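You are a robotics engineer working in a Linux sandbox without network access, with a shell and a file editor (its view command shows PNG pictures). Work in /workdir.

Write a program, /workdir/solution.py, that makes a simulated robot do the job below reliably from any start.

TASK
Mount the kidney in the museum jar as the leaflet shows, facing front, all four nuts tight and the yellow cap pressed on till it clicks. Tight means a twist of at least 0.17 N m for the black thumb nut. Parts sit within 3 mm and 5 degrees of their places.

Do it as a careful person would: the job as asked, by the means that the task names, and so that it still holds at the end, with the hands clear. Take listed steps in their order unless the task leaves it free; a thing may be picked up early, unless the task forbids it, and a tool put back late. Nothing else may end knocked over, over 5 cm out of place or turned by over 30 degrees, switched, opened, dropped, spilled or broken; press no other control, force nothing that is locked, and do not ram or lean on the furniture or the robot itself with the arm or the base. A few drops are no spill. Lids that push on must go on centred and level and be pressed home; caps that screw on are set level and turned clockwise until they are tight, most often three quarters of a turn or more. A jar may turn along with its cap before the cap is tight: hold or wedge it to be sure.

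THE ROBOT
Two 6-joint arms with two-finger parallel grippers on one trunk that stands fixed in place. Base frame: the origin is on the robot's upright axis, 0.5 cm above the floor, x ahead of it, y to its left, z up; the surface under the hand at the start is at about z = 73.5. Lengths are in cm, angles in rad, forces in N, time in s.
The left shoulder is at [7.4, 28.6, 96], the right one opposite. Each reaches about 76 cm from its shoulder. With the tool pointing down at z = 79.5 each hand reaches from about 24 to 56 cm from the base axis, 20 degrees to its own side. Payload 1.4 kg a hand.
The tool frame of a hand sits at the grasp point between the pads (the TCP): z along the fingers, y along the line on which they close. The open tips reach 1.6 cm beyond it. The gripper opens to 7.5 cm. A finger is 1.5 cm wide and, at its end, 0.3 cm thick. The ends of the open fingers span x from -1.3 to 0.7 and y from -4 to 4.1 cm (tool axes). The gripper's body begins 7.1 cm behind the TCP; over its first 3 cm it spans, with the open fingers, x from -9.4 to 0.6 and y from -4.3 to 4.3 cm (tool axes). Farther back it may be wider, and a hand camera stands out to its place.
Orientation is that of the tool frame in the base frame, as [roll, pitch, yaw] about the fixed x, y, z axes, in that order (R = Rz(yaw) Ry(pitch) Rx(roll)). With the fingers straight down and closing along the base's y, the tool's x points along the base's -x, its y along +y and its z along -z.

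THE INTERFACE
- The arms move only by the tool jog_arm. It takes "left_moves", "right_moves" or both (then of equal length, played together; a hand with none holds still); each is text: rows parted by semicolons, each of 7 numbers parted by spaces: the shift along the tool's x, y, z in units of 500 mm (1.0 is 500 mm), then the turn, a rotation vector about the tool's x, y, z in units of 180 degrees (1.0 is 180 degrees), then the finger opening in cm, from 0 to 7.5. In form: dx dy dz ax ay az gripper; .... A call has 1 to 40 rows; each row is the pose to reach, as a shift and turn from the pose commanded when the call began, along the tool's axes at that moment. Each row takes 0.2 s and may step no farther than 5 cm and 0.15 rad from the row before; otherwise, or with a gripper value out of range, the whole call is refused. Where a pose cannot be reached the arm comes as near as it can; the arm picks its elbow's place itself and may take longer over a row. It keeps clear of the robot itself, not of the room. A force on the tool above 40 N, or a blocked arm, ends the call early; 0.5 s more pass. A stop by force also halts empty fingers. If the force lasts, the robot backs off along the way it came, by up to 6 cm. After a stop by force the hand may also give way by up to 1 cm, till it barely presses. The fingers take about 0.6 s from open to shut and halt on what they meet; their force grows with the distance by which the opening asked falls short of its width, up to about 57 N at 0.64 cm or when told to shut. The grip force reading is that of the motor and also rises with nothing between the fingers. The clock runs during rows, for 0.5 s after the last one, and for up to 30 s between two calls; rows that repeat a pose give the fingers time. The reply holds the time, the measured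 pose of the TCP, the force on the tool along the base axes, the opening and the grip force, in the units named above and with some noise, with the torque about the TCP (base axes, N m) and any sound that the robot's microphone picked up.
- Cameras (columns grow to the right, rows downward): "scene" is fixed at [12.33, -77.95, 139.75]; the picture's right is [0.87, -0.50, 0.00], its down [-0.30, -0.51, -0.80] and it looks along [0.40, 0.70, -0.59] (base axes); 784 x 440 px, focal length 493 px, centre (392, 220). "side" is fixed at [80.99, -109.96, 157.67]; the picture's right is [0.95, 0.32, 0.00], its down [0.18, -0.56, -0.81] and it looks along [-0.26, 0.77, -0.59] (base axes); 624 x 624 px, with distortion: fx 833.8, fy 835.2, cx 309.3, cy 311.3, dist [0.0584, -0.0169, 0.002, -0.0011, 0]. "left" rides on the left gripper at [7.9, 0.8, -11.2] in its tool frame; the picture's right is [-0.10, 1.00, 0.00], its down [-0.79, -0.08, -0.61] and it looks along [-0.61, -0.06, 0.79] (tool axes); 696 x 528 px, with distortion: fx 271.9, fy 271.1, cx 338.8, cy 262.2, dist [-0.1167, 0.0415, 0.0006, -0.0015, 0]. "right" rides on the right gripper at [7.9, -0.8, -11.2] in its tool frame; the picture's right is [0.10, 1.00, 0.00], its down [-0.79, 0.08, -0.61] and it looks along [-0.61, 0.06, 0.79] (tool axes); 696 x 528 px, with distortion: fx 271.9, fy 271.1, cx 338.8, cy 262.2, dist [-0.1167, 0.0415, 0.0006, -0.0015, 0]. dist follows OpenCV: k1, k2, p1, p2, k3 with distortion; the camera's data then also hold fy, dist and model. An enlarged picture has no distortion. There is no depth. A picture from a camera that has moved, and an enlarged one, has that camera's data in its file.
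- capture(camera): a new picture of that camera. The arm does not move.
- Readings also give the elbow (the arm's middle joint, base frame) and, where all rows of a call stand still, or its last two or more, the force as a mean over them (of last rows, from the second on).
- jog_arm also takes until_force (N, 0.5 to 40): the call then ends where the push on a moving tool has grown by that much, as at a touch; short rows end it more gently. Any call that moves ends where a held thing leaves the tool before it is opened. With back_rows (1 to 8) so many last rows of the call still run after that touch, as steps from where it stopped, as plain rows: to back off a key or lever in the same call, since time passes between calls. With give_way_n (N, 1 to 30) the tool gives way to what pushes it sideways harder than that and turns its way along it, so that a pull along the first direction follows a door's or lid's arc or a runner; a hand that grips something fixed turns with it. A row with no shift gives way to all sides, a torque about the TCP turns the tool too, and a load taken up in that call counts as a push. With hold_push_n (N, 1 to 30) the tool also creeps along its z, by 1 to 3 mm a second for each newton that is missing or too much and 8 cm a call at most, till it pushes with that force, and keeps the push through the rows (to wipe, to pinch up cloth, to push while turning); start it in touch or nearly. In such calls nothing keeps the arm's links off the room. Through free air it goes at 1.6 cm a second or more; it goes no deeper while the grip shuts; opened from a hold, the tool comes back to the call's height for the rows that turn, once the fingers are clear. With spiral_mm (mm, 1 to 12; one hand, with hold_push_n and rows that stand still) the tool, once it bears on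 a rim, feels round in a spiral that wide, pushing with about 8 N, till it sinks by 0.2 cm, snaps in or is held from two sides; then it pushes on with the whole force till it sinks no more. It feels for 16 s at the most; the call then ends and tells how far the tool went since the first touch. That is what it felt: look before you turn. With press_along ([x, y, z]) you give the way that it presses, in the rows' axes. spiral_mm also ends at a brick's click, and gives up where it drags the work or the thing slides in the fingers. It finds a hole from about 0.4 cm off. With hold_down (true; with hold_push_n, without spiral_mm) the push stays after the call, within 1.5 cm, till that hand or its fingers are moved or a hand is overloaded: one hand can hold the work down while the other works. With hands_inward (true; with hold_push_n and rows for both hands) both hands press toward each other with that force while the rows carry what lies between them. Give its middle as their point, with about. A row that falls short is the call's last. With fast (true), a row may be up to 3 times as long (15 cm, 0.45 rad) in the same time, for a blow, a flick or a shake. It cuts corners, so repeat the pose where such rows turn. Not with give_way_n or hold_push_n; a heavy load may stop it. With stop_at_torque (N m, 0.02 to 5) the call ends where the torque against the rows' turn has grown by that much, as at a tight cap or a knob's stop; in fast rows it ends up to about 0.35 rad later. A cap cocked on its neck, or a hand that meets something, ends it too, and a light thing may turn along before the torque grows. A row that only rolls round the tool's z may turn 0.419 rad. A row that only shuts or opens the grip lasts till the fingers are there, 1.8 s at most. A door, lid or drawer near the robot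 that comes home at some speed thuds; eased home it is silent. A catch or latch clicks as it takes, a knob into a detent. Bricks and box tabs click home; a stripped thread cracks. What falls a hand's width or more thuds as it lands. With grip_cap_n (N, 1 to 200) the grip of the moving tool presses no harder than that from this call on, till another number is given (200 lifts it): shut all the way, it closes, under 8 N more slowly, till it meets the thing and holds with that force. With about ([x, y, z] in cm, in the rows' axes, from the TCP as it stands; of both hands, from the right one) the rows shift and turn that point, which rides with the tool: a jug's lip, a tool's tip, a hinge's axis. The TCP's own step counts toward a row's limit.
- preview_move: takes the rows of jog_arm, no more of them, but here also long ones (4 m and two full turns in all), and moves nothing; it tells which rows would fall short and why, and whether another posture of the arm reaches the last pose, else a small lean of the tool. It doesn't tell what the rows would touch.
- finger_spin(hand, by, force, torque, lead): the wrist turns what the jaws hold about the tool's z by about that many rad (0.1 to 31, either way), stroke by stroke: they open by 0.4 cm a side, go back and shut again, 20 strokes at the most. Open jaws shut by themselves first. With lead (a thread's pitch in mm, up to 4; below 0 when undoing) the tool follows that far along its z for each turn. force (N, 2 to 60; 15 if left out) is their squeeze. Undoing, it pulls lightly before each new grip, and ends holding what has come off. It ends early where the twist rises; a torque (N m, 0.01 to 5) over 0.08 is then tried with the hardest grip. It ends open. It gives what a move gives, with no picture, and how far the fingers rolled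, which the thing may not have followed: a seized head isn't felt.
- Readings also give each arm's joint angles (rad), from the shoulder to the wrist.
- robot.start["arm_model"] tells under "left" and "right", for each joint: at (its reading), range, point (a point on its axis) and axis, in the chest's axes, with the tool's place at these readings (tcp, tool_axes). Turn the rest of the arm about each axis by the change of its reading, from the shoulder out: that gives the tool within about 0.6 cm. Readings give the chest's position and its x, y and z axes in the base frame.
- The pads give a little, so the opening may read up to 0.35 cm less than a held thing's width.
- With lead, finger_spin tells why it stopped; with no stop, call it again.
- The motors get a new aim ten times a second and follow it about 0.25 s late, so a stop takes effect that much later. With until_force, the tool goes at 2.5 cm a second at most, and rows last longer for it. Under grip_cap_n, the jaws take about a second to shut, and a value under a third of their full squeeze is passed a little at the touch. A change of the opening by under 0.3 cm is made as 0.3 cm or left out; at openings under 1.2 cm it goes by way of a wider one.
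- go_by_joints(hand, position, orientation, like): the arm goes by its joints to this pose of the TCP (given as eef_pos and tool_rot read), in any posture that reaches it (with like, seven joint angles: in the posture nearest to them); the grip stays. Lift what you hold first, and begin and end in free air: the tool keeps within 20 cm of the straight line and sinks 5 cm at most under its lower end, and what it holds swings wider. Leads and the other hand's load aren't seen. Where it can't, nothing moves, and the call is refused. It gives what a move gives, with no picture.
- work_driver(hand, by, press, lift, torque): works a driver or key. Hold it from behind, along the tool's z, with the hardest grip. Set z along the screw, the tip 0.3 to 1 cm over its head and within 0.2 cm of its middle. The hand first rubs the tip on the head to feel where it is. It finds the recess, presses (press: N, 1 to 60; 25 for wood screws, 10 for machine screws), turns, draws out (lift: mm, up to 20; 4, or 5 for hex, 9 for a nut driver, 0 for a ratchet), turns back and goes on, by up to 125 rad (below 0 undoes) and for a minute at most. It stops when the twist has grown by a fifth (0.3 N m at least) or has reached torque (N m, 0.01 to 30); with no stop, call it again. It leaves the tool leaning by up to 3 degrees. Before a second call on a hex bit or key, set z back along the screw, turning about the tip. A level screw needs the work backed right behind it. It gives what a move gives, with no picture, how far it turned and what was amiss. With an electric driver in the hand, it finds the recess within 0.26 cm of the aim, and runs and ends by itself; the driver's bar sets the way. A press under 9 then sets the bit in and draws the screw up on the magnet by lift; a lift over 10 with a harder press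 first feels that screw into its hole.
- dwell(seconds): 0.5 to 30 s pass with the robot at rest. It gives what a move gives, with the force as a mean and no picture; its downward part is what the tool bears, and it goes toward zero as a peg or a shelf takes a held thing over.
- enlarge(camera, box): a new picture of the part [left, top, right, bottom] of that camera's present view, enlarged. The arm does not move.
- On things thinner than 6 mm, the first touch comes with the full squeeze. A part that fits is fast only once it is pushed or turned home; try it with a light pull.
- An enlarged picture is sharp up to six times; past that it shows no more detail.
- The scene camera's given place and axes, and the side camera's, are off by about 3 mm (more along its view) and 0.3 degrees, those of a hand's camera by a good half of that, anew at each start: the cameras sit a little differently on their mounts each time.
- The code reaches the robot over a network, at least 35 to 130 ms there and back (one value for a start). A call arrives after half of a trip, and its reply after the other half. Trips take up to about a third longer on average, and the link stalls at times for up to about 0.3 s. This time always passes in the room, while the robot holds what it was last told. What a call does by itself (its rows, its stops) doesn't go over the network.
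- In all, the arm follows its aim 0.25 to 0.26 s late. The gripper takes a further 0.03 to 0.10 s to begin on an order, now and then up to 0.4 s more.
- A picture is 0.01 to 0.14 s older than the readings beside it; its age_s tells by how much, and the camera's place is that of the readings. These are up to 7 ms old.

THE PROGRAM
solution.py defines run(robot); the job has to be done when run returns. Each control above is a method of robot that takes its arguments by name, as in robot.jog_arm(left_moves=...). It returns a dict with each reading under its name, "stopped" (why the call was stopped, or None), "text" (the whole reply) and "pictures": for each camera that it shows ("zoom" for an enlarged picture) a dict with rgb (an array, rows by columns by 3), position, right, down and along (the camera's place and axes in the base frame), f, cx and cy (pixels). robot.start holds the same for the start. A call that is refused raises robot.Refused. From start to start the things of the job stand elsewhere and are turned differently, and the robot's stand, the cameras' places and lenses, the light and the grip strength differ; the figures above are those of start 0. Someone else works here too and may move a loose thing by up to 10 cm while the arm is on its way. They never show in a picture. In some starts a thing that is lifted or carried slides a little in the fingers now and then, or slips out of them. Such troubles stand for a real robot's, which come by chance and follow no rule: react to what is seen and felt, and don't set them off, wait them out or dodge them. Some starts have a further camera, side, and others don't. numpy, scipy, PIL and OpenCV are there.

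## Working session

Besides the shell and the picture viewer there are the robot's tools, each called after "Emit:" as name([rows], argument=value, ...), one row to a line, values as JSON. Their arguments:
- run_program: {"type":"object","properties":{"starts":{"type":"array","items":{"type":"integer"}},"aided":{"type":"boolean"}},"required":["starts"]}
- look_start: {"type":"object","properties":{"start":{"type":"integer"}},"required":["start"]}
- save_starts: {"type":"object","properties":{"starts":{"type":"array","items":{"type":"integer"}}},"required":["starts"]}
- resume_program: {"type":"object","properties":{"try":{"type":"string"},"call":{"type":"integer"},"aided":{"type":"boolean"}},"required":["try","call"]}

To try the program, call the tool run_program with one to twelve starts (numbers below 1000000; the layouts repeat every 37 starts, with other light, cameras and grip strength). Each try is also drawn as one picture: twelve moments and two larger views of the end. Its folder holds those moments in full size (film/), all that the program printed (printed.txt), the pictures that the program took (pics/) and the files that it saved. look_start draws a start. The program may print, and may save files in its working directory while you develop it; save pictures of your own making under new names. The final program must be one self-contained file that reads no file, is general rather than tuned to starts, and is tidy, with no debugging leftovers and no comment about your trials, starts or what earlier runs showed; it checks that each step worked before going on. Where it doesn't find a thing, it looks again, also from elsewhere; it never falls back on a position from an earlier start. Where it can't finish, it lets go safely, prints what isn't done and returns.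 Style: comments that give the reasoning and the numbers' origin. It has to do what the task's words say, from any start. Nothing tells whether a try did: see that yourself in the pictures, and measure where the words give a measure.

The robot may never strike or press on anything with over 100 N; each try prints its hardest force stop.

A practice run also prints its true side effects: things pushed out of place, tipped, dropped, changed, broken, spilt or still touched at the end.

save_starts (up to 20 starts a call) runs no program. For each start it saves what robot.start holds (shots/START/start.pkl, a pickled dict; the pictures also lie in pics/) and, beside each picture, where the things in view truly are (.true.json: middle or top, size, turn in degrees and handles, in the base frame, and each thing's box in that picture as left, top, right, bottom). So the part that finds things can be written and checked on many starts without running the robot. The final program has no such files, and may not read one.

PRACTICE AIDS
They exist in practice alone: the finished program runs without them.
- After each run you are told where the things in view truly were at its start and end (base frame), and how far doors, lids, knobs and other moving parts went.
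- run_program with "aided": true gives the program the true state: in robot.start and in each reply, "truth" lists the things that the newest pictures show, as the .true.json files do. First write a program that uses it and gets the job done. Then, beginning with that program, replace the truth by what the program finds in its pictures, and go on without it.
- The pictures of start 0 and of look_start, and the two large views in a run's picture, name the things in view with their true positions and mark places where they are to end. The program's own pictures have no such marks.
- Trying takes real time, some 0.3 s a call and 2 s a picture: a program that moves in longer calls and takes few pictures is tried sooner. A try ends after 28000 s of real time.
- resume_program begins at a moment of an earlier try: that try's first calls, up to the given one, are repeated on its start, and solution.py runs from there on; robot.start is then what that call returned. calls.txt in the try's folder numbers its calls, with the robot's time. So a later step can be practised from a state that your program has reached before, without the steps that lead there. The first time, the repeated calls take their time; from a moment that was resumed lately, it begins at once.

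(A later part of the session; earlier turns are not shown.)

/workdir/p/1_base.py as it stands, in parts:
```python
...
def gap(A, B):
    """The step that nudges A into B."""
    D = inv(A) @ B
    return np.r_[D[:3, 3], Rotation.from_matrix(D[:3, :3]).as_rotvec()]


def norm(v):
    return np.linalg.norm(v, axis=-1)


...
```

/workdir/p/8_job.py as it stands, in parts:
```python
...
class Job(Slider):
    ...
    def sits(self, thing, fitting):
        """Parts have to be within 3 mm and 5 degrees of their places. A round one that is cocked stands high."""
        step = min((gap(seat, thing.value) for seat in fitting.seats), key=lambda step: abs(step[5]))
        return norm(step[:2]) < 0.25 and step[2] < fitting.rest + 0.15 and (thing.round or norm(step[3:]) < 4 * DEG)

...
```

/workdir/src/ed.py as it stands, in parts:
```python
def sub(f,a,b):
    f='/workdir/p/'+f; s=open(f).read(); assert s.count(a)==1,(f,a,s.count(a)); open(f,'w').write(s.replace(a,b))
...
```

```bash
cd /workdir && cat p/4_arms.py p/5_bench.py
```

```text
# ---------------------------------------------------------------------------
# Cameras and arms.
# ---------------------------------------------------------------------------

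class Camera(Frame):
    def __init__(self, robot, belief, name, parent, parent_as_read, spread):
        self.robot, self.name, self.lens = robot, name, robot.start["pictures"][name]
        T = shift(*self.lens["position"])
        T[:3, :3] = Rotation.from_matrix(np.array([self.lens[k] for k in ("right", "down", "along")]).T).as_matrix()
        super().__init__(belief, inv(parent_as_read) @ T, parent, spread)
        self.size = np.array(self.lens["rgb"].shape[1::-1])

    def pixels(self, seen):
        """Where points given in the camera's axes fall in its plain, distorted picture."""
        flat = (seen[..., :2] / np.maximum(seen[..., 2:], 0.1)).clip(-3, 3)
        k1, k2 = self.lens.get("dist", (0, 0))[:2]
        r2 = (flat ** 2).sum(-1, keepdims=True)
        return flat * (1 + k1 * r2 + k2 * r2 ** 2) * self.lens["f"] + [self.lens["cx"], self.lens["cy"]]

    def sees(self, points):
        pixels = self.pixels(apply(inv(self.pose), points))
        return (pixels > 3).all(1) & (pixels < self.size - 3).all(1) & ~self.belief.hidden(self.pose[:3, 3], points)

    def look(self, points=None, margin=1.0):
        """A picture, enlarged as far as it still holds these points with a margin in cm."""
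        box = np.r_[0, 0, self.size]
        if points is not None:
            seen = apply(inv(self.pose), points)
            pixels = self.pixels(np.vstack([seen + [m, m, 0] for m in both(margin)])).clip(0, self.size)
            low, high = pixels.min(0), pixels.max(0)
            size = self.size * np.clip(((high - low) / self.size).max(), 1 / 6, 1)
            corner = np.clip((low + high - size) / 2, 0, self.size - size)
            box = np.r_[corner, corner + size]
        reply = self.robot.enlarge(camera=self.name, box=box.round().astype(int).tolist())
        return View(reply["pictures"]["zoom"], self)


def row_length(A, B):
    """The size of a step from A to B in cm, such that a row's 0.15 rad count as much as its 5 cm."""
    D = inv(A) @ B
    return np.maximum(norm(D[..., :3, 3]), 5 / 0.15 * Rotation.from_matrix(D[..., :3, :3]).magnitude())


class Arm:
    """One arm. Motion is planned in joint readings and sent as rows of tool poses."""

    FRICTION = np.array([2.8, 5.7, 2.2, 3.8, 3.7, 3.3]) * 1e-3      # how far a joint stops short, measured (rad)
    STIFFNESS = np.array([80, 80, 80, 10, 10, 10]) * 100.0          # measured, N cm per rad
    TREMOR = 0.06                                                   # how far a move ends off by chance, measured (cm)
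    MOST_TRIM = np.array([0, 0.05, 0.05, 0.08, 0.08, 0.05])         # what about 5 N at the fingers take (rad)

    def __init__(self, robot, belief, side, on_reply):
        self.robot, self.side, self.on_reply = robot, side, on_reply
        self.outward = 1 if side == "left" else -1
        self.shoulder = Frame(belief, SHOULDERS[side], None, [0.9, 0.5, 0.6, 0.015, 0.02, 0.015])
        self.tool = Tool(belief, self.shoulder)
        self.take(robot.start)
        self.camera = Camera(robot, belief, side, self.tool, SHOULDERS[side] @ forward(self.q),
                             [0.17, 0.17, 0.25, 0.004, 0.004, 0.004])
        self.opening = 7.5
        self.told = self.q              # the posture last commanded
        self.adrift = False             # whether that is only known roughly
        self.trim = np.zeros(6)         # what has to be added to a command to make up for a load
        self.held = None

    def take(self, reply):
        """Take in new readings. The TCP reads finer than the joints do, so it refines them."""
        r, mirror = reply[self.side + "_joint angles"], -self.outward
        q = np.array([mirror * r[0], r[1], r[3] - np.pi / 2, r[4], mirror * (np.pi / 2 - r[5]), mirror * r[6]])
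        J = jacobian(q)[:3]
        miss = reply[self.side + "_eef_pos"] - (SHOULDERS[self.side] @ forward(q))[:3, 3]
        self.tool.read(q + J.T @ np.linalg.solve(J @ J.T + np.eye(3) * (0.008 / 0.0006) ** 2, miss))
        self.shoulder.shape = arm_shape(self.q)
        self.force, self.torque = (np.array(reply[self.side + key]) for key in ("_force", "_ft_torque"))
        self.width = max(float(reply[self.side + "_width"]), 0)
        self.tool.shape = hand_shape(round(self.width, 1))

    def find_fingers(self):
        """Learn how the camera sits on the hand from where it shows the fingertips."""
        hand, self.tool.shape, self.tool.placed = self.tool.shape, finger_outline(self.width), False
        view = self.camera.look(apply(self.pose, self.tool.shape.edges[:, :3]))
        self.tool.belief.observe([view], [self.tool])
        self.tool.shape, self.tool.placed = hand, True

    @property
    def q(self):
        return self.tool.readings

    @property
    def pose(self):
        return self.tool.pose

    def pose_at(self, q):
        return self.shoulder.pose @ forward(q + self.tool.error(q))

    def solve(self, T):
        """The readings at which the true tool is at T, and the ease of that posture:
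        the cm of reach or the tenths of a rad to a joint's limit, whichever is less."""
        true, reach = inverse(inv(self.shoulder.pose) @ T)
        q = true - self.tool.error(true)
        q = true - self.tool.error(q)
        reach = np.minimum(reach, inverse(forward(q))[1])
        limits = np.minimum(np.minimum(q, true) - LOWEST, HIGHEST - np.maximum(q, true)).min(-1)
        return q, np.minimum(10 * limits, reach)

    def balls(self, q, opening=None, load=True):
        """The arm at these postures as balls: their middles and their radii."""
        frames = [self.shoulder.pose @ F for F in links(q + self.tool.error(q))]
        hand = hand_balls(round(self.width if opening is None else opening, 1))
        if self.held and load:
            hand = np.vstack([hand, np.pad(apply(self.held.value, self.held.shape.points), ((0, 0), (0, 1)))])
        parts = [(frames[6], hand), (frames[3], WRIST_BALLS), (frames[2], FOREARM_BALLS)]
        return np.concatenate([apply(F, b[:, :3]) for F, b in parts], -2), np.concatenate([b[:, 3] for _, b in parts])

    def play(self, postures, openings=None, **options):
        """Send postures as rows, in as many calls as it takes."""
        postures = np.array(postures)
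        openings = np.full(len(postures), self.opening) if openings is None else openings
        done = 0
        while done < len(postures):
            steps = np.array([gap(forward(self.told), T) for T in forward(postures[done:done + 40])])
            # A rotation vector wraps round at half a turn.
            steps = steps[np.maximum.accumulate(norm(steps[:, 3:])) < 2.8]
            rows = np.c_[steps[:, :3] / 50, steps[:, 3:] / np.pi, openings[done:done + len(steps)]]
            options[self.side + "_moves"] = "; ".join(" ".join(f"{v:.6f}" for v in row) for row in rows)
            reply = self.robot.jog_arm(**options)
            done += len(steps)
            self.told, self.opening = postures[done - 1], openings[done - 1]
            self.on_reply(reply)
            why = reply["stopped"] or "out of reach" in reply["text"] and "fell short"
            if why:
                self.told, self.adrift = self.q + self.trim, True
                raise (Slipped if "left the tool" in why else Trouble)(f"the {self.side} arm {why}")

    def tie(self):
        """Rows are relative to the last command. In free air, give that anew as an absolute pose."""
        T = SHOULDERS[self.side] @ forward(self.told)
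        with suppress(self.robot.Refused):
            self.on_reply(self.robot.go_by_joints(hand=self.side, position=T[:3, 3].tolist(),
                                                  orientation=Rotation.from_matrix(T[:3, :3]).as_euler("xyz").tolist()))
            self.adrift = False

    def follow(self, corners, pace=4.0):
        """Go through postures, at most `pace` cm a row, starting and ending gently."""
        corners = np.vstack([self.told, np.atleast_2d(corners) + self.trim])
        fine = np.vstack([np.linspace(a, b, 12) for a, b in zip(corners, corners[1:])])
        T = forward(fine)
        along = np.r_[0, np.cumsum(np.maximum(row_length(T[:-1], T[1:]), 25 * np.abs(np.diff(fine, axis=0)).max(1)))]
        n = int(along[-1] / pace + 2.5)
        strides = np.minimum(np.minimum(np.arange(n), np.arange(n)[::-1]) * 0.4 + 0.4, 1)
        at = np.cumsum(strides) / strides.sum() * along[-1]
        self.play(np.array([np.interp(at, along, joint) for joint in fine.T]).T, fast=pace > 4.8)

    def line(self, T, start=None):
        """Poses about 1 cm apart on the straight way to T."""
        start = self.pose if start is None else start
        step = gap(start, T)
        n = int(max(norm(step[:3]), 20 * norm(step[3:]))) + 1
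        return np.array([nudge(start, step * (i + 1) / n) for i in range(n)])

    def glide(self, T, pace=1.5):
        """Straight to T."""
        q, ease = self.solve(self.line(T))
        if ease.min() < 0.02:
            raise Trouble(f"the {self.side} arm can't reach there")
        onward = np.tanh((q - np.vstack([self.q, q[:-1]])) / 0.001)
        self.follow(q + self.FRICTION * onward, pace)

    def back_off(self, T):
        """Slowly toward T, as far as the joints allow."""
        self.follow(np.vstack([self.q, self.solve(self.line(T))[0]]).clip(LOWEST, HIGHEST), 1.0)

    def kick(self, T, force=(0, 0, 0)):
        """A fine step to T, with the pads bearing on what they touch with a force (N). Friction holds
        each joint back, so it is told to go a little too far, then eased. Returns what they fell short by."""
        q, ease = self.solve(T)
        if ease < 0.02:
            raise Trouble(f"the {self.side} arm can't reach there")
        aim, way = q + self.wind_up(q, force), np.tanh(((q - self.q) / 0.0011) ** 3)
        if row_length(forward(self.told), forward(aim + self.trim)) > 4:
            self.follow(aim)
        self.play([aim + self.trim + extra * self.FRICTION * way for extra in (1.6, 0.5)])
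        return q - self.q

    def wind_up(self, q, force):
        """The joints act as springs: how far each has to be told beyond its place for a force at the pads."""
        return jacobian(q, PAD)[:3].T @ force / self.STIFFNESS

    def settle(self, T, points=(PAD,), within=0.06, tries=8):
        """In free air, bring points of the tool close to where they are at T. Their height matters less."""
        step = gap(self.pose, T)
        if norm(step[:3]) > 0.7 or norm(step[3:]) > 0.04:
            self.glide(T)
        for _ in range(tries):
            miss = (apply(T, points) - apply(self.pose, points)) * [1, 1, 0.5]
            if norm(miss).max() < within and norm(gap(self.pose, T)[3:]) < within / 5:
                break
            # What a joint falls short by, beyond friction and tremor, tells how far the load pulls it.
            lag = self.kick(T)
            chance = self.FRICTION + self.TREMOR * norm(inv(jacobian(self.q))[:, :3])
            self.trim = (self.trim + 0.8 * lag - 0.6 * lag.clip(-chance, chance)).clip(-self.MOST_TRIM, self.MOST_TRIM)

    def fingers(self, opening, force=None):
        """Set the opening; with a force, shut on something no harder than that."""
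        self.play([self.told] * 2, [opening] * 2, **({"grip_cap_n": force} if force else {}))


# ---------------------------------------------------------------------------
# The bench: both arms, the things, and the ways between them.
# ---------------------------------------------------------------------------

def box_distance(points, boxes):
    """From each point to the nearest of some boxes; below zero inside one."""
    beyond = np.abs(points[..., None, :] - boxes.mean(2)) - (boxes[:, :, 1] - boxes[:, :, 0]) / 2
    return (norm(beyond.clip(0, None)) + beyond.max(-1).clip(None, 0)).min(-1)


def found(fits, alone=0.7):
    """Whether the fits of a thing in several views, best first, show that it is where it is believed to be."""
    return len(fits) > 0 and (fits[0] > alone or np.mean(fits[:2]) > 0.55)


class Bench:
    AMPLE = 6.0        # clearances aren't worked out beyond this

    def __init__(self, robot):
        self.robot = robot
        self.belief = belief = Belief()
        self.table = Frame(belief, shift(z=73.8), None, [0, 0, 0.9, 0, 0, 0])
        self.scene = Camera(robot, belief, "scene", None, np.eye(4), [0.3, 0.3, 0.5, 0.005, 0.005, 0.005])
        self.arms = self.left, self.right = [Arm(robot, belief, side, self.on_reply) for side in ("left", "right")]
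        self.jar = Thing(belief, "jar", jar_shape())
        self.holder = Thing(belief, "holder", holder_shape())
        self.plate = Thing(belief, "blue plate", plate_shape())
        self.mount = Thing(belief, "kidney mount", mount_shape())
        self.gasket = Thing(belief, "gasket", gasket_shape())
        self.rest = Thing(belief, "gasket rest", rest_shape())
        self.lid = Thing(belief, "lid", lid_shape())
        self.cap = Thing(belief, "cap", cap_shape())
        self.nuts = [Thing(belief, "nut", nut_shape()) for _ in STUDS]
        self.things = [f for f in belief.frames if isinstance(f, Thing)]
        # The two sheets stand loosely in the holder's slots.
        self.plate.put(self.holder, shift(0, 3.6, 0.78), [0.2, 0.07, 0, 0.02, 0, 0.008])
        self.mount.put(self.holder, shift(0, -2.37, 0.78) @ turn("x", 0.025), [0.2, 0.07, 0, 0.025, 0, 0.008])
        self.fits = {}         # for each camera and thing, how well its outline last fitted
        self.heard = ""

    def on_reply(self, reply):
        for arm in self.arms:
            arm.take(reply)
        self.heard += reply["text"]

    def other(self, arm):
        return self.right if arm is self.left else self.left

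    def family(self, thing):
        """A thing and what rides on it."""
        return [t for t in self.things if t.known and thing in t.chain()]

    def group(self, thing):
        """The family of the thing that bears this one, or else its own."""
        return self.family(thing.parent if thing.parent in self.things else thing)

    # -- Room to move -------------------------------------------------------

    def room(self, arm, q, opening=None, ignoring=(), load=True):
        """For each posture, the clearance from the table, the things and the robot itself."""
        middles, radii = arm.balls(q, opening, load)
        clear = np.full(middles.shape[:-1], self.AMPLE) + radii
        near = middles[..., 0] < BODY[:, 0].max() + clear
        clear[near] = np.minimum(clear[near], box_distance(middles[near], BODY))
        # Ignoring the table excuses only the fingers and their load, which are points.
        clear = np.minimum(clear, middles[..., 2] - self.table.pose[2, 3] + 9 * (radii == 0) * (self.table in ignoring))
        for thing in self.things:
            if thing.known and thing not in ignoring and thing is not arm.held:
                local, boxes = apply(inv(thing.pose), middles), thing.shape.boxes
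                bounds = np.array([np.c_[boxes.min((0, 2)), boxes.max((0, 2))]])
                near = box_distance(local, bounds) < clear
                clear[near] = np.minimum(clear[near], box_distance(local[near], boxes))
        frames = links(q)
        folded = box_distance(apply(inv(frames[1]) @ frames[6], CAMERA_BALLS[:, :3]), UPPER_ARM) - CAMERA_BALLS[:, 3]
        clear = np.minimum((clear - radii).min(-1), folded.min(-1))
        other = self.other(arm)
        return clear if other in ignoring else np.minimum(clear, self.apart(arm, q, other.q))

    def apart(self, arm, q, others):
        """The clearance between the arms, less the 3 cm that the robot wants between its own parts."""
        sets = []
        for a, postures in (arm, q), (self.other(arm), np.atleast_2d(others)):
            middles, radii = a.balls(postures, 7.5, load=False)
            keep = (radii > 0) | (np.arange(len(radii)) % 11 == 0)
            sets.append((middles[..., keep, :], radii[keep]))
        (mine, radii), (theirs, their_radii) = sets
        distance = cdist(mine.reshape(-1, 3), theirs.reshape(-1, 3)) - np.tile(their_radii, len(theirs))
        return (distance.min(1).reshape(mine.shape[:-1]) - radii).min(-1) - 3

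    def route(self, arm, goal):
        """A short way to a posture that keeps 2 cm clear: straight, else by raised or drawn-in
        postures, else by paths that branch out at random from both ends."""
        def detours(q, scatter):
            T = arm.pose_at(q)
            inward, back = unit((arm.shoulder.pose - T)[:2, 3]), -unit(T[:2, 2])
            poses = [nudge(shift(*aside, up) @ T, scatter * self.belief.random.normal(size=6) * np.repeat([1, 0.08], 3))
                     for aside in ((0, 0), 3 * back, 7 * inward, 16 * inward) for up in (0, 5, 11, 18, 26)]
            postures, ease = arm.solve(np.array(poses[1:]))
            return [p for p in postures[ease > 0.3] if self.room(arm, p) > 2] + [self.parking(arm)]

        def length(a, b):
            return np.abs(a - b) @ [40, 40, 30, 15, 12, 5]      # about the lever of each joint

        def free(a, b):
            key = a.tobytes() + b.tobytes()
            if key not in tried:
                along = np.linspace(0, 1, int(length(a, b) / 2.5) + 3)
                clear = self.room(arm, a + along[:, None] * (b - a))
                # Near an end that is itself close to something, it is enough not to come closer.
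                needed = np.minimum(clear[0] + along * length(a, b) / 16, clear[-1] + (1 - along) * length(a, b) / 16)
                tried[key] = (clear > np.minimum(needed - 0.3, 2)).all()
            return tried[key]

        def open_path(path):
            return all(map(free, path, path[1:]))

        tried, starts, ends = {}, [[arm.q]], [[goal]]
        for scatter in [0] + [3] * 7:
            for paths in starts, ends:
                paths[:] = filter(open_path, paths)
                path = paths[self.belief.random.integers(len(paths))]
                paths += [path + [q] for q in detours(path[-1], scatter)]
            ways = sorted(((a + b[::-1], a, b) for a in starts for b in ends), key=lambda w: sum(map(length, w[0], w[0][1:])))
            budget = len(tried) + 200
            for way, a, b in ways:
                if len(tried) < budget and open_path(a) and open_path(b) and free(a[-1], b[-1]):
                    return way[1:]
        return None

    def travel(self, arm, T, later=()):
        """Through free air to T. The other arm makes way for that and for the poses that come later."""
        postures, ease = arm.solve(np.array([T, *later]))
        if ease[0] < 0.02:
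            raise Trouble(f"the {arm.side} arm can't reach there")
        other, straight = self.other(arm), np.linspace(arm.q, postures[0], 12)[1:]
        way = self.apart(arm, np.vstack([straight, postures]), other.q).min() > 2 and self.route(arm, postures[0])
        if not way:
            self.park(other)
            way = self.route(arm, postures[0])
        if not way:
            raise Trouble(f"there is no clear way for the {arm.side} arm")
        arm.follow(way, 2.5 if arm.held else 4.0)
        if arm.adrift:
            arm.tie()

    def parking(self, arm):
        T = shift(31, 42 * arm.outward, 105) @ leaning(25 * DEG * arm.outward, 35 * DEG)
        return inverse(inv(SHOULDERS[arm.side]) @ T)[0]

    def park(self, arm):
        """Out of the way. Rows are relative, so this also ties the command to a known pose again."""
        q = self.parking(arm)
        if np.abs(q - arm.told).max() > 1e-6:
            way = self.route(arm, q)
            if not way:
                raise Trouble(f"there is no clear way for the {arm.side} arm")
            arm.trim = np.zeros(6)
            arm.follow(way)
            arm.tie()

    # -- Looking ------------------------------------------------------------

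    def watch(self, arm, points, across=None, later=(), slope=35 * DEG):
        """Bring an arm's camera to see these points from near by, down at about that slope, and if it
        can be, square to the direction `across`. It keeps clear of the other arm's later poses."""
        middle, size = points.mean(0), norm(np.ptp(points, axis=0))
        nearest = max(21, 1.4 * size)
        heading, dip, distance, skew = grid(np.arange(-130, 131, 10) * DEG, np.arange(12, 76, 9) * DEG,
                                            nearest + np.array([0, 4, 9, 15, 23]), np.array([-28, 0, 28]) * DEG).T
        sight = np.c_[np.cos(heading) * np.cos(dip), np.sin(heading) * np.cos(dip), -np.sin(dip)]
        eyes = middle - sight * distance[:, None]
        # The part of the picture that the hand leaves free lies round 10 degrees over the tool's z.
        T = shift(*eyes.T) @ turn("z", heading + skew) @ turn("y", 100 * DEG + dip) @ shift(*-arm.camera.value[:3, 3])
        q, ease = arm.solve(T)
        merit = -distance / 20 - 1.5 * abs(dip - slope) - 0.5 * abs(skew) - 0.2 * np.abs(q - arm.q).max(1)
        if across is not None:
            merit -= 2.5 * (unit(sight[:, :2]) @ unit(across[:2])) ** 2
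        other = self.other(arm)
        taken = np.vstack([other.q, *(other.solve(T)[0] for T in later)])
        best, seen = None, 0
        arm.tool.placed = arm.shoulder.placed = False
        for i in sorted(np.flatnonzero(ease > 0.8), key=lambda i: -merit[i]):
            if seen > 60 or best and best[0] > merit[i]:
                break
            if self.apart(arm, q[i], taken) > 2.5 and self.room(arm, q[i]) > 3:
                seen += 1
                worth = merit[i] - 3 * self.belief.hidden(eyes[i], points + 0.3 * unit(eyes[i] - points)).mean()
                best = max(best, (worth, i)) if best else (worth, i)
        arm.tool.placed = arm.shoulder.placed = True
        way = best and self.route(arm, q[best[1]])
        if way:
            arm.follow(way)
        return bool(way)

    def look(self, cameras, things, points=None):
        """Picture some things with each camera that sees them, and fit them. Returns each one's fits, best first."""
        self.on_reply(self.robot.dwell(seconds=0.5))
        things = [t for t in things if t.tracked]
        if points is None:
            points = np.vstack([apply(t.pose, t.shape.points) for t in things])
        views = [c.look(points, 0.6 + 2 * max(self.belief.doubt(t, c) for t in things))
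                 for c in cameras if c.sees(points + unit(c.pose[:3, 3] - points)).mean() > 0.15]
        fits = self.belief.observe(views, things)
        self.fits.update(fits)
        return {thing: sorted((fit for (_, t), fit in fits.items() if t is thing), reverse=True) for thing in things}

    def astray(self, camera, things):
        """Whether a camera should have seen some of these things, and saw none: then it isn't where it is believed to be."""
        return max((self.fits[camera, thing] for thing in things if (camera, thing) in self.fits), default=1) < SEEN

    def confirm(self, wanted, cameras, points=None):
        """Make sure that things are about where they were believed to be. What stands on the
        table may have been nudged: if in doubt, look again more widely and with all cameras."""
        things = list(dict.fromkeys(t for thing in wanted for t in self.group(thing)))
        for chosen, nudged in (cameras, 0.04), ([self.left.camera, self.right.camera, self.scene], 0.5):
            saved = self.belief.save()
            for thing in things:
                if thing.parent is self.table:
                    thing.may_slide(nudged)
            fits = self.look(chosen, things, points)
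            missing = [thing for thing in wanted if not found(fits[thing], 0.62)]
            if not missing and not all(self.astray(camera, things) for camera in cameras):
                return
            self.belief.restore(saved)
        raise Trouble(f"I don't see the {(missing or wanted)[0].name} where it should be")

    def lay(self, thing, place, yaw):
        """Suppose that a thing stands on the table about there, as it does at the start."""
        height = REST_HEIGHT if thing is self.gasket else 0
        thing.put(self.table, shift(*place[:2], height) @ turn("z", yaw), on_table(5, 0 if thing.round else 0.12))

    def find(self, thing, views):
        """Follow up the likely places in wide views with enlarged ones, till the thing's outline fits."""
        places = guesses(views, thing.name, self.table, self.jar.pose[:2, 3] if self.jar.known else (55, 8))
        tried = []
        for camera, place, yaw, _ in places:
            taken = [t for t in self.things if t.known
                     and box_distance(apply(inv(t.pose), [place]), t.shape.boxes) < 0.8 * thing.shape.boxes[0][1, 1]]
            if taken or any(norm(place - p) < 2 and abs(yaw - y) < 0.3 for p, y in tried) or len(tried) == 5:
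                continue
            tried.append((place, yaw))
            saved = self.belief.save()
            self.lay(thing, place, yaw)
            self.belief.sight(thing, camera, place, 0.8)
            # A hand's camera may at first point 10 degrees off, so what it shows best counts, even if far away.
            for view in views:
                reach = 4 * self.belief.doubt(thing, view.camera)
                near = [(score, tuple(p)) for c, p, _, score in places
                        if c is view.camera is not camera and norm((p - thing.pose[:3, 3])[:2]) < reach]
                if near:
                    self.belief.sight(thing, view.camera, np.array(max(near)[1]), 0.8)
            if found(self.look([view.camera for view in views], self.family(thing))[thing]):
                if thing is self.gasket and not self.rest.known:
                    self.rest.put(self.table, shift(z=-REST_HEIGHT) @ thing.value, np.zeros(6))
                return True
            self.belief.restore(saved)
        return False

    def survey(self, things):
        """From above, with all cameras, check that things are where they were, and find those that
        aren't; if need be, look again from other places."""
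        free = [arm for arm in self.arms if not arm.held]
        cameras, unchecked = [arm.camera for arm in free] + [self.scene], [t for t in things if t.known]
        large = [thing for thing in things if not thing.round]
        for x, y, z, inward, lean in (31, 25, 110, 10, 27), (44, 24, 101, -5, 35), (40, 38, 103, 30, 35):
            self.fits.clear()
            for arm in free:
                T = shift(x, y * arm.outward, z) @ leaning(-inward * DEG * arm.outward, lean * DEG)
                if len(free) == 2 or self.apart(arm, arm.solve(T)[0], self.other(arm).q) > 3:
                    self.travel(arm, T)
            while unchecked:
                thing = unchecked.pop(0)
                thing.may_slide(0.4)
                thing.placed = found(self.look(cameras, self.family(thing))[thing])
            if not all(thing.known for thing in things):
                self.on_reply(self.robot.dwell(seconds=0.5))
                views = [c.look(grid((30, 50, 80), (-52, 0, 48), [self.table.pose[2, 3]])) for c in cameras]
                for thing in things:
                    if not thing.known:
                        self.find(thing, views)
            for arm in free:
                if self.astray(arm.camera, [thing for thing in large if thing.known]):      # learn that arm's errors anew
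                    for frame in arm.shoulder, arm.tool:
                        frame.put(*frame.at_first)
                    for thing in things:
                        thing.placed = False
            if all(thing.known for thing in things):
                return
        raise Trouble("I can't find the " + " or the ".join(t.name for t in things if not t.known))
```

```bash
cd /workdir && python - <<'E'
import sys; sys.path.insert(0,'src')
from ed import sub
sub('8_job.py','''        """Parts have to be within 3 mm and 5 degrees of their places. A round one that is cocked stands high."""
        step = min((gap(seat, thing.value) for seat in fitting.seats), key=lambda step: abs(step[5]))
        return norm(step[:2]) < 0.25 and''','''        """Grooves, studs and neck guide a part that is down to well within 3 mm; one that has missed them
        or is cocked stands high."""
        step = min((gap(seat, thing.value) for seat in fitting.seats), key=lambda step: abs(step[5]))
        return norm(step[:2]) < 0.5 and''')
E
cat t3.py t1.py; ./mk t3.py; cat p/6_hands.py p/7_slide.py
```

```text
def run(robot):
    part(robot,0,2)
def run(robot):
    part(robot,0,7)
# ---------------------------------------------------------------------------
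# Handling: taking a thing, bringing it over its seat, and lowering it.
# ---------------------------------------------------------------------------

@dataclass
class Fitting:
    """How a part goes onto the jar. Heights count from its seat."""
    things: list           # any of these will do
    grips: np.ndarray      # tool poses on the part
    width: float           # of the part between the fingers
    force: float
    seats: np.ndarray      # the part's poses on the jar, all equally good
    keys: np.ndarray       # points of the part that have to meet their places
    entry: float           # the height at which it can first catch on something
    free: float            # the height at which it is let go
    rest: float = 0.0      # the height at which it then lies
    spots: tuple = ()      # where it can be pushed down if it sticks


ANY_TURN = turn("z", np.arange(0, 360, 12) * DEG)


def round_grips(height, short=0.0, step=4):
    """Grips on an upright round thing from every side, with the pads so far short of its axis."""
    heading, lean = grid(np.arange(-180, 180, 1.5 * step) * DEG, np.arange(20, 61, step) * DEG).T
    return turn("z", heading) @ shift(-short, 0, height) @ leaning(0, lean)


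def merit_of(grips, ease):
    """Ease is worth having up to 3; beyond that, the more upright and the nearer the middle the better."""
    return np.where(ease > 0.1, ease.clip(None, 3) - np.arccos(-grips[:, 2, 2]) - 0.15 * norm(grips[:, :2, 3]), -np.inf)


class Handler(Bench):
    EASY = 0.7         # the ease that leaves room for the corrections of a fine move
    SPARE = 1.8        # how much wider than a thing the fingers open
    RISE = 3.5         # the height from which they come down on it; the holder's slots are 2.6 deep

    def __init__(self, robot):
        super().__init__(robot)
        self.landings = []     # where the held part came from and where it goes, each as (parent, pose)

    def comfort(self, arm, poses, opening=None, ignoring=(), spare=0.0):
        """For each pose its ease, cut down where the arm has little clearance beyond `spare`."""
        q, ease = arm.solve(poses)
        reached = ease > 0
        if reached.any():
            room = self.room(arm, q[reached], opening, (*ignoring, self.table, self.other(arm)), load=False)
            ease[reached] = np.minimum(ease[reached], 4 * (room - spare))
        return ease

    def from_above(self, arm, thing, poses, ease):
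        """The ease of poses at a thing, cut down where the arm has less than 4 cm of room to come down to them."""
        ease, fair = np.minimum(ease, arm.solve(shift(z=self.RISE) @ poses)[1]), ease > 0
        if fair.any():
            above = arm.solve(shift(z=[[self.RISE], [2 * self.RISE]]) @ poses[fair])[0]
            room = self.room(arm, above, 4.0, [thing, self.table, self.other(arm)], load=False).min(0)
            ease[fair] = np.minimum(ease[fair], 1.6 * np.sqrt(room.clip(0.5, None) - 0.5))
        return ease

    def eyes(self, arm):
        return [arm.camera, self.other(arm).camera, self.scene]

    def ease_at_jar(self, arm, fitting, jar, holder):
        """For each grip, its ease in fitting the part with the jar and the holder at these poses.
        One of the two may be an array of poses."""
        heights = np.array([fitting.free, fitting.entry + 1.5])
        tools = shift(z=heights)[:, None, None] @ fitting.seats[:, None] @ fitting.grips
        ease = arm.solve(jar[..., None, None, None, :, :] @ tools)[1].min(-3)
        if fitting.things == [self.plate]:      # the camera hangs low under the hand, and the other sheet still stands there
            on_mount = (inv(holder @ self.mount.value) @ jar)[..., None, None, :, :] @ tools[0]
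            clear = box_distance(apply(on_mount, CAMERA_BALLS[:, :3]), self.mount.shape.boxes) - CAMERA_BALLS[:, 3]
            ease = np.minimum(ease, clear.min(-1) - 0.3)
        return ease.max(-2)

    def ease_of_taking(self, arm, thing, fitting):
        poses = thing.pose @ fitting.grips
        return self.from_above(arm, thing, poses, self.comfort(arm, poses, fitting.width + self.SPARE, [thing], 0.1))

    def best_grip(self, fitting):
        """The ease, arm, thing and grip that serve best both to take the part and to fit it."""
        options = []
        for arm in self.arms:
            at_jar = self.ease_at_jar(arm, fitting, self.jar.pose, self.holder.pose)
            for thing in fitting.things:
                ease = np.minimum(at_jar, self.ease_of_taking(arm, thing, fitting))
                merit = merit_of(fitting.grips, ease)
                options.append((merit.max(), ease[merit.argmax()], arm, thing, fitting.grips[merit.argmax()]))
        return max(options, key=lambda option: option[0])[1:]

    def pinch(self, arm, thing, width, force, more=0.35):
        """Shut the fingers on a thing. Their pads give, so the opening reads a little under its width."""
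        arm.fingers(0, force)
        if not max(width - 0.45, 0.08) < arm.width < width + more:
            raise Trouble(f"the fingers shut to {arm.width:.2f} cm on the {thing.name}")

    def fetch(self, fitting):
        """Come down on a part from above, looking on the way, shut the fingers on it and lift it."""
        ease, arm, thing, grip = self.best_grip(fitting)
        log('grip', arm.side, ease, short(grip))
        if ease <= 0.1:
            raise Trouble(f"neither hand can bring the {thing.name} to the jar")
        arm.fingers(fitting.width + self.SPARE)
        self.travel(arm, shift(z=self.RISE) @ thing.pose @ grip, [thing.pose @ grip])
        for height in self.RISE, 0.4:
            arm.settle(shift(z=height) @ thing.pose @ grip, within=0.12)
            self.confirm(self.group(thing)[:1], [arm.camera])
        arm.settle(thing.pose @ grip)
        T = inv(arm.pose) @ thing.pose
        self.pinch(arm, thing, fitting.width, fitting.force)
        log('shut', arm.width)
        self.landings = [(thing.parent, thing.value)]
        thing.put(arm.tool, T, self.slip(thing))
        arm.held = thing
        arm.glide(shift(z=self.RISE) @ arm.pose, 1.0)
        return arm

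    def slip(self, thing):
        """How far a thing may shift and turn in the fingers unnoticed. A sheet stays flat between them."""
        if thing in (self.plate, self.mount):
            return np.array([0.2, 0.06, 0.2, 0.012, 0.04, 0.01])
        return np.array([0.2, 0.2, 0.2, 0.04, 0.04, 0 if thing.round else 0.04])

    def offset(self, thing, seat):
        """How far a thing is shifted and turned from its seat on the jar."""
        return gap(self.jar.pose @ seat, thing.pose)

    def over(self, arm, seat, height):
        """The tool pose that holds the thing at a height over its seat."""
        return self.jar.pose @ shift(z=height) @ seat @ inv(arm.held.value)

    def inspect(self, arm, thing, seat, fitting):
        """Look at a part and at the top of the jar round its seat."""
        around = np.vstack([apply(self.jar.pose @ seat @ shift(*d), fitting.keys)
                            for d in grid(both(1.5), both(1.5), fitting.entry + np.array([-2.5, 0.5]))])
        self.confirm([thing, self.jar], self.eyes(arm), np.vstack([around, apply(thing.pose, thing.shape.points)]))
        log('inspect', self.offset(thing, seat) * [1, 1, 1, 57, 57, 57], 'doubt %.3f' % self.belief.doubt(thing, self.jar, fitting.keys))

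    def align(self, arm, seat, fitting, height, within):
        """By sight, bring the key points of the held part to a height straight over their places."""
        thing, keys = arm.held, fitting.keys
        for _ in range(4):
            arm.settle(self.over(arm, seat, height), apply(thing.value, keys), within)
            thing.loosen(self.slip(thing) / 4)
            self.inspect(arm, thing, seat, fitting)
            miss = apply(inv(self.jar.pose @ seat) @ thing.pose, keys) - keys
            if norm(miss[:, :2]).max() < 2 * within and abs(miss[:, 2] - height).max() < 0.25:
                return

    def lower(self, arm, seat, fitting):
        """Lower the held part by steps, and tell whether it came all the way. The arm is soft, so a part
        that catches merely stays behind; it is then rubbed lightly toward its place till it sinks."""
        thing, height = arm.held, fitting.entry
        while height > fitting.free - 0.2:
            height = max(height - (0.35 if height > fitting.entry - 1.3 else 1.2), fitting.free - 0.2)
            arm.kick(self.over(arm, seat, height))
            log('lower %.2f' % height, self.offset(thing, seat) * [1, 1, 1, 57, 57, 57])
            for rubs in range(6):
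                x, y, z = self.offset(thing, seat)[:3]
                if z < max(height, fitting.free) + 0.3:
                    break
                if rubs == 5:      # when nearly down, it is the fingertips that have met the jar: the part drops the rest
                    return z < min(fitting.free + 1, fitting.entry - 1.3)
                arm.kick(self.over(arm, seat @ shift(-0.6 * x, -0.6 * y), z), [0, 0, -0.7 - 0.15 * rubs])
                log('  rub', self.offset(thing, seat) * [1, 1, 1, 57, 57, 57])
        return True

    def place(self, arm, fitting):
        """Put the held part on its seat and let go. The arm trembles by about a millimetre as it
        moves, which is as much as the parts allow: one that catches is lifted and tried again."""
        thing = arm.held
        ease = np.min([self.comfort(arm, self.over(arm, fitting.seats, fitting.entry + 1.5)),
                       self.comfort(arm, self.over(arm, fitting.seats, fitting.free), spare=-0.6)], 0)
        seat = fitting.seats[ease.argmax()]
        self.landings[1:] = [(self.jar, shift(z=fitting.rest) @ seat)]
        later = [self.over(arm, seat, height) for height in (fitting.entry, fitting.free)]
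        self.travel(arm, self.over(arm, seat, fitting.entry + 1.5), later)
        mouth = apply(self.jar.pose @ shift(z=fitting.entry) @ seat, fitting.keys)
        self.watch(self.other(arm), np.vstack([mouth + d for d in grid(both(0.8), both(0.8), [0.3])]),
                   mouth.mean(0) - arm.camera.pose[:3, 3], later, (15 if thing.round else 30) * DEG)
        self.align(arm, seat, fitting, fitting.entry + 1.0, 0.15)
        for _ in range(8):
            self.align(arm, seat, fitting, fitting.entry + 0.3, 0.08)
            arm.settle(self.over(arm, seat, fitting.entry + 0.3), apply(thing.value, fitting.keys), 0.07)
            if self.lower(arm, seat, fitting):
                break
            arm.glide(self.over(arm, seat, fitting.entry + 0.4))
            thing.loosen(self.slip(thing))
        else:
            raise Trouble(f"the {thing.name} won't go down")
        arm.fingers(fitting.width + 0.65)
        thing.put(*self.landings[1], [0.05, 0.05, 0.3, 0.02, 0.02, 0 if thing.round else 0.01])
        arm.held = None
        self.withdraw(arm)
        self.inspect(arm, thing, seat, fitting)

    def point_at(self, thing, spot, grips, opening, force):
        """Bring a hand just over a spot on a thing, in one of some poses round it, such that it can press
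        down there with a force. Returns the arm, and the pose at which it touches."""
        def at_spot():
            return shift(*apply(thing.pose, [spot])[0])

        poses, options = at_spot() @ grips, []
        for arm in self.arms:
            q = arm.solve(poses)[0]
            told = q + [arm.wind_up(posture, [0, 0, -force]) for posture in q]
            ease = np.min([self.comfort(arm, shift(z=1.5) @ poses, opening, spare=0.5), arm.solve(arm.pose_at(told))[1],
                           self.comfort(arm, poses, opening, self.things)], 0)
            merit = merit_of(grips, self.from_above(arm, thing, poses, ease))
            options.append((merit.max(), arm, grips[merit.argmax()]))
        merit, arm, grip = max(options, key=lambda option: option[0])
        if merit == -np.inf:
            raise Trouble(f"neither hand can press on the {thing.name}")
        arm.fingers(opening, 20)
        self.travel(arm, shift(z=1.5) @ at_spot() @ grip)
        for cameras in self.eyes(arm), [arm.camera]:
            self.confirm([thing], cameras)
            arm.settle(shift(z=0.4) @ at_spot() @ grip, [inv(grip)[:3, 3]])
        return arm, at_spot() @ grip

    def press(self, thing, fitting, spot, most):
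        """Press down on a spot of a part, harder and harder till it snaps home or the force is at
        its most, then see where it sits. Tells whether it snapped."""
        arm, tool = self.point_at(thing, spot, round_grips(PAD_HEIGHT - 0.15), 0, most)
        self.heard, force, snapped = "", 0, False
        while force < most and not snapped and norm((tool - arm.pose)[:2, 3]) < 0.8:
            force += 2
            arm.kick(tool, [0, 0, -force])
            snapped = bool(re.search("snap|click", self.heard))
            log('press', force, (arm.pose - tool)[:3, 3], arm.force)
        self.withdraw(arm)
        thing.loosen(self.slip(thing))
        self.inspect(arm, thing, fitting.seats[0], fitting)
        return snapped

    def withdraw(self, arm):
        """Lift a hand out from among the things: straight up if it can, else drawing back as well."""
        back = unit((arm.shoulder.pose - arm.pose)[:2, 3])
        poses = np.array([shift(*back * b, up) @ arm.pose for up in (self.RISE, 2) for b in (0, 0.7, -0.7, 2, -2)])
        arm.back_off(poses[arm.solve(poses)[1].clip(None, 0.1).argmax()])


# ---------------------------------------------------------------------------
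# Sliding things on the table. The wrists bend too little to take the sheets
# from any side, so the holder, and at times the jar, is turned toward the arm
# first, and afterwards put back.
# ---------------------------------------------------------------------------

def slid(T, steps):
    """A pose on the table after steps of x, y and yaw."""
    x, y, yaw = np.moveaxis(steps, -1, 0)
    return shift(x, y) @ T @ turn("z", yaw)


def slide_between(A, B):
    return np.concatenate([(B - A)[..., :2, 3], wrap(yaw_of(B) - yaw_of(A))[..., None]], -1)


ARC = np.array([1, 1, 7])      # weighs such a step: a turn counts as its arc at the edge of the holder or jar


@dataclass
class Hold:
    grips: np.ndarray      # tool poses on the thing, at several leans
    width: float           # of the thing between the fingers
    approach: np.ndarray   # the shift from which they come
    drawback: float        # what it costs in merit, being less firm than others


class Slider(Handler):
    def __init__(self, robot):
        super().__init__(robot)
        self.homes = {}        # where the things that get slid have to end
        self.sliding = None    # the one that is being slid just now

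    def holds(self, thing):
        """The ways to hold a thing for sliding it."""
        if thing is self.jar:      # across the flange
            places = [(6.7, 0, 13.75, 0, 3.0, 0)]
        else:                      # across a front block; aslant, with the next block or without, the hand clears the kidney
            places = [(5, -3.4, 2.6, 0, 2.76, 0), (5, -2.41, 2.6, 49, 4.2, 0), (5.16, -3.4, 2.6, 25, 3.25, 0.8)]
        for x, y, z, slant, width, drawback in places:
            for side in -1, 1:
                way = shift(side * x, y, z) @ turn("z", (90 + side * slant) * DEG)
                approach = shift(z=2) if thing is self.jar else way @ shift(-2, 0, 1.2) @ inv(way)
                yield Hold(way @ leaning(0, np.arange(22, 62, 3) * DEG), width, approach, drawback)

    def space(self, thing, poses):
        """For each of some poses of a thing, its clearance from the other things."""
        points = apply(poses, thing.shape.points)
        return np.min([box_distance(apply(inv(t.pose), points), t.shape.boxes).min(-1)
                       for t in self.things if t.known and thing not in t.chain()], 0)

    def plan_slide(self, thing, goals, merits, least):
        """The step to the best of some goals that a hand can slide a thing to with at least so much ease,
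        with that arm and its hold."""
        steps, family, options = slide_between(thing.pose, goals), self.family(thing), []
        for hold in self.holds(thing):
            for arm in self.arms:
                at_first = np.min([self.comfort(arm, thing.pose @ T @ hold.grips, hold.width + 0.7, [thing])
                                   for T in (np.eye(4), hold.approach)], 0)
                usable = hold.grips[(at_first > 0.4) & (arm.solve(thing.pose @ hold.grips)[1] > least)]
                at_last = arm.solve(goals[:, None] @ usable)[1]
                options += [(merits[i] + 0.1 * min(ease.max(), at_first.max(), 3) - hold.drawback, steps[i], arm, hold,
                             usable[ease > least]) for i, ease in enumerate(at_last) if (ease > least).any()]
        for _, step, arm, hold, usable in sorted(options, key=lambda option: -option[0]):
            path, opening = slid(thing.pose, np.linspace(step, 0, 5)), hold.width + 0.7
            space = self.space(thing, path)
            if space.min() < min(space[-1] - 0.01, 1.0):
                continue
            ease = self.comfort(arm, thing.pose @ usable, opening, [thing])
            for T in path[0] @ hold.approach, *path:
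                left = ease > 0.4
                ease[left] = np.minimum(ease[left], self.comfort(arm, T @ usable[left], opening, family, 0.5))
            if ease.max() > 0.4:
                return step, arm, usable[ease.argmax()], hold.width, hold.approach
        return None

    def drag(self, arm, thing, width, step):
        """Shut the fingers on a thing and move it by a step. The soft arm has to be told ahead of where it is."""
        start, on_tool = thing.pose, inv(arm.pose) @ thing.pose
        length, told, riding = norm(step * ARC), 0, on_tool

        def gone(T):
            return (slide_between(start, T) * ARC) @ unit(step * ARC)

        if thing is self.jar:      # the inner finger may meet the top of a groove's rib, 0.6 cm before the flange
            self.pinch(arm, thing, width, 50, more=0.75)
        else:
            self.pinch(arm, thing, width, 20)
        for second_go in False, True:
            if second_go:          # the grip yields by up to 10 degrees: see by how much, and make up for it
                thing.may_slide(0.7)
                self.look(self.eyes(arm)[::-1], self.family(thing))
                riding = inv(arm.pose) @ thing.pose
            # A lead of 2.5 cm is more than twice what the jar takes: then the thing is up against something.
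            while gone(thing.pose) < length - 0.2 and told < gone(arm.pose @ on_tool) + 2.5:
                stride = np.clip(length - gone(thing.pose), 0.25, 0.6)
                T = slid(start, step * (told + stride) / length) @ inv(on_tool)
                if arm.solve(T)[1] < 0.05:
                    break
                told += stride
                arm.kick(T)
                thing.value = slid(thing.value, slide_between(thing.pose, arm.pose @ riding))
                log('slide %.1f %.1f of %.1f' % (told, gone(thing.pose), length), short(inv(start) @ arm.pose @ on_tool), arm.width, arm.torque)

    def slide(self, thing, step, arm, grip, width, approach):
        """Go to a thing, slide it by a step, let go and see where it has got to."""
        way_in = arm.solve(arm.line(thing.pose @ grip, thing.pose @ approach @ grip))[0]
        arm.fingers(max(width + 1.5, width + 0.7, key=lambda opening: self.room(arm, way_in, opening).min()))
        self.travel(arm, thing.pose @ approach @ grip, slid(thing.pose, np.linspace(0, step, 3)) @ grip)
        arm.settle(thing.pose @ approach @ grip, within=0.2)
        self.confirm([thing], [arm.camera])
        for share in 1, 0.5, 0:
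            T = shift(*approach[:3, 3] * share) @ grip
            arm.glide(thing.pose @ T, 0.5)
            self.look([arm.camera], self.family(thing))
            arm.settle(thing.pose @ T, within=0.12, tries=4)
        self.sliding = thing
        self.drag(arm, thing, width, step)
        arm.back_off(arm.pose)
        arm.fingers(max(width, arm.width) + 0.6)
        arm.back_off(thing.pose @ approach @ inv(thing.pose) @ arm.pose)
        thing.may_slide(0.5)
        self.confirm([thing], self.eyes(arm))
        self.sliding = None

    def slide_to_best(self, thing, goals, merit):
        """Slide a thing till none of the goals has much more merit than where it stands."""
        merits = np.concatenate([merit(goals[i:i + 60]) for i in range(0, len(goals), 60)])      # in lots, to spare memory
        for _ in range(4):
            better = merits > merit(thing.pose) + 0.7
            choice = thing, goals[better], merits[better]
            plan = better.any() and (self.plan_slide(*choice, 1.5) or self.plan_slide(*choice, 0.5))
            log('plan', thing.name, merit(thing.pose), merits.max(), plan and (plan[0] * [1, 1, 57.3], plan[1].side, short(plan[2])))
            if not plan:
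                break
            self.slide(thing, *plan)

    def round_home(self, thing, distance, angle):
        """Poses within these limits of where a thing stood. The jar is only turned: held by
        its top, it would tip sooner than slide."""
        x, y, _ = slide_between(self.homes[thing], thing.pose)
        places = ([x], [y]) if thing is self.jar else [np.linspace(-distance, distance, 9)] * 2
        steps = grid(*places, np.arange(-angle, angle + 1, 4) * DEG)
        return slid(self.homes[thing], steps[(norm(steps[:, :2]) <= distance) | (thing is self.jar)])

    def bring_in_reach(self, thing, ease_at, distance, angle):
        """Move a thing, as little as will do and within these limits, to where the work on it is easy."""
        def merit(poses):
            ease, step = ease_at(poses), slide_between(self.homes[thing], poses)
            too_far = (abs(step[..., 2]) / DEG - angle).clip(0, None)
            return 2.5 * np.tanh(ease.clip(0, None) / 1.2) + ease.clip(None, 0) - 0.1 * norm(step * ARC) - 0.3 * too_far
        self.slide_to_best(thing, self.round_home(thing, distance, angle), merit)

    def far(self, thing, poses):
        """Things may end 5 cm and 30 degrees from where they stood: the share of that which poses take up."""
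        step = slide_between(self.homes[thing], poses)
        return np.maximum(norm(step[..., :2]) / 5, abs(step[..., 2]) / (30 * DEG))

    def put_back(self, thing):
        if self.far(thing, thing.pose) > 0.6:
            self.slide_to_best(thing, self.round_home(thing, 4, 24), lambda poses: -2 * self.far(thing, poses))
        if self.far(thing, thing.pose) > 0.92:
            raise Trouble(f"I can't get the {thing.name} back to its place")
```

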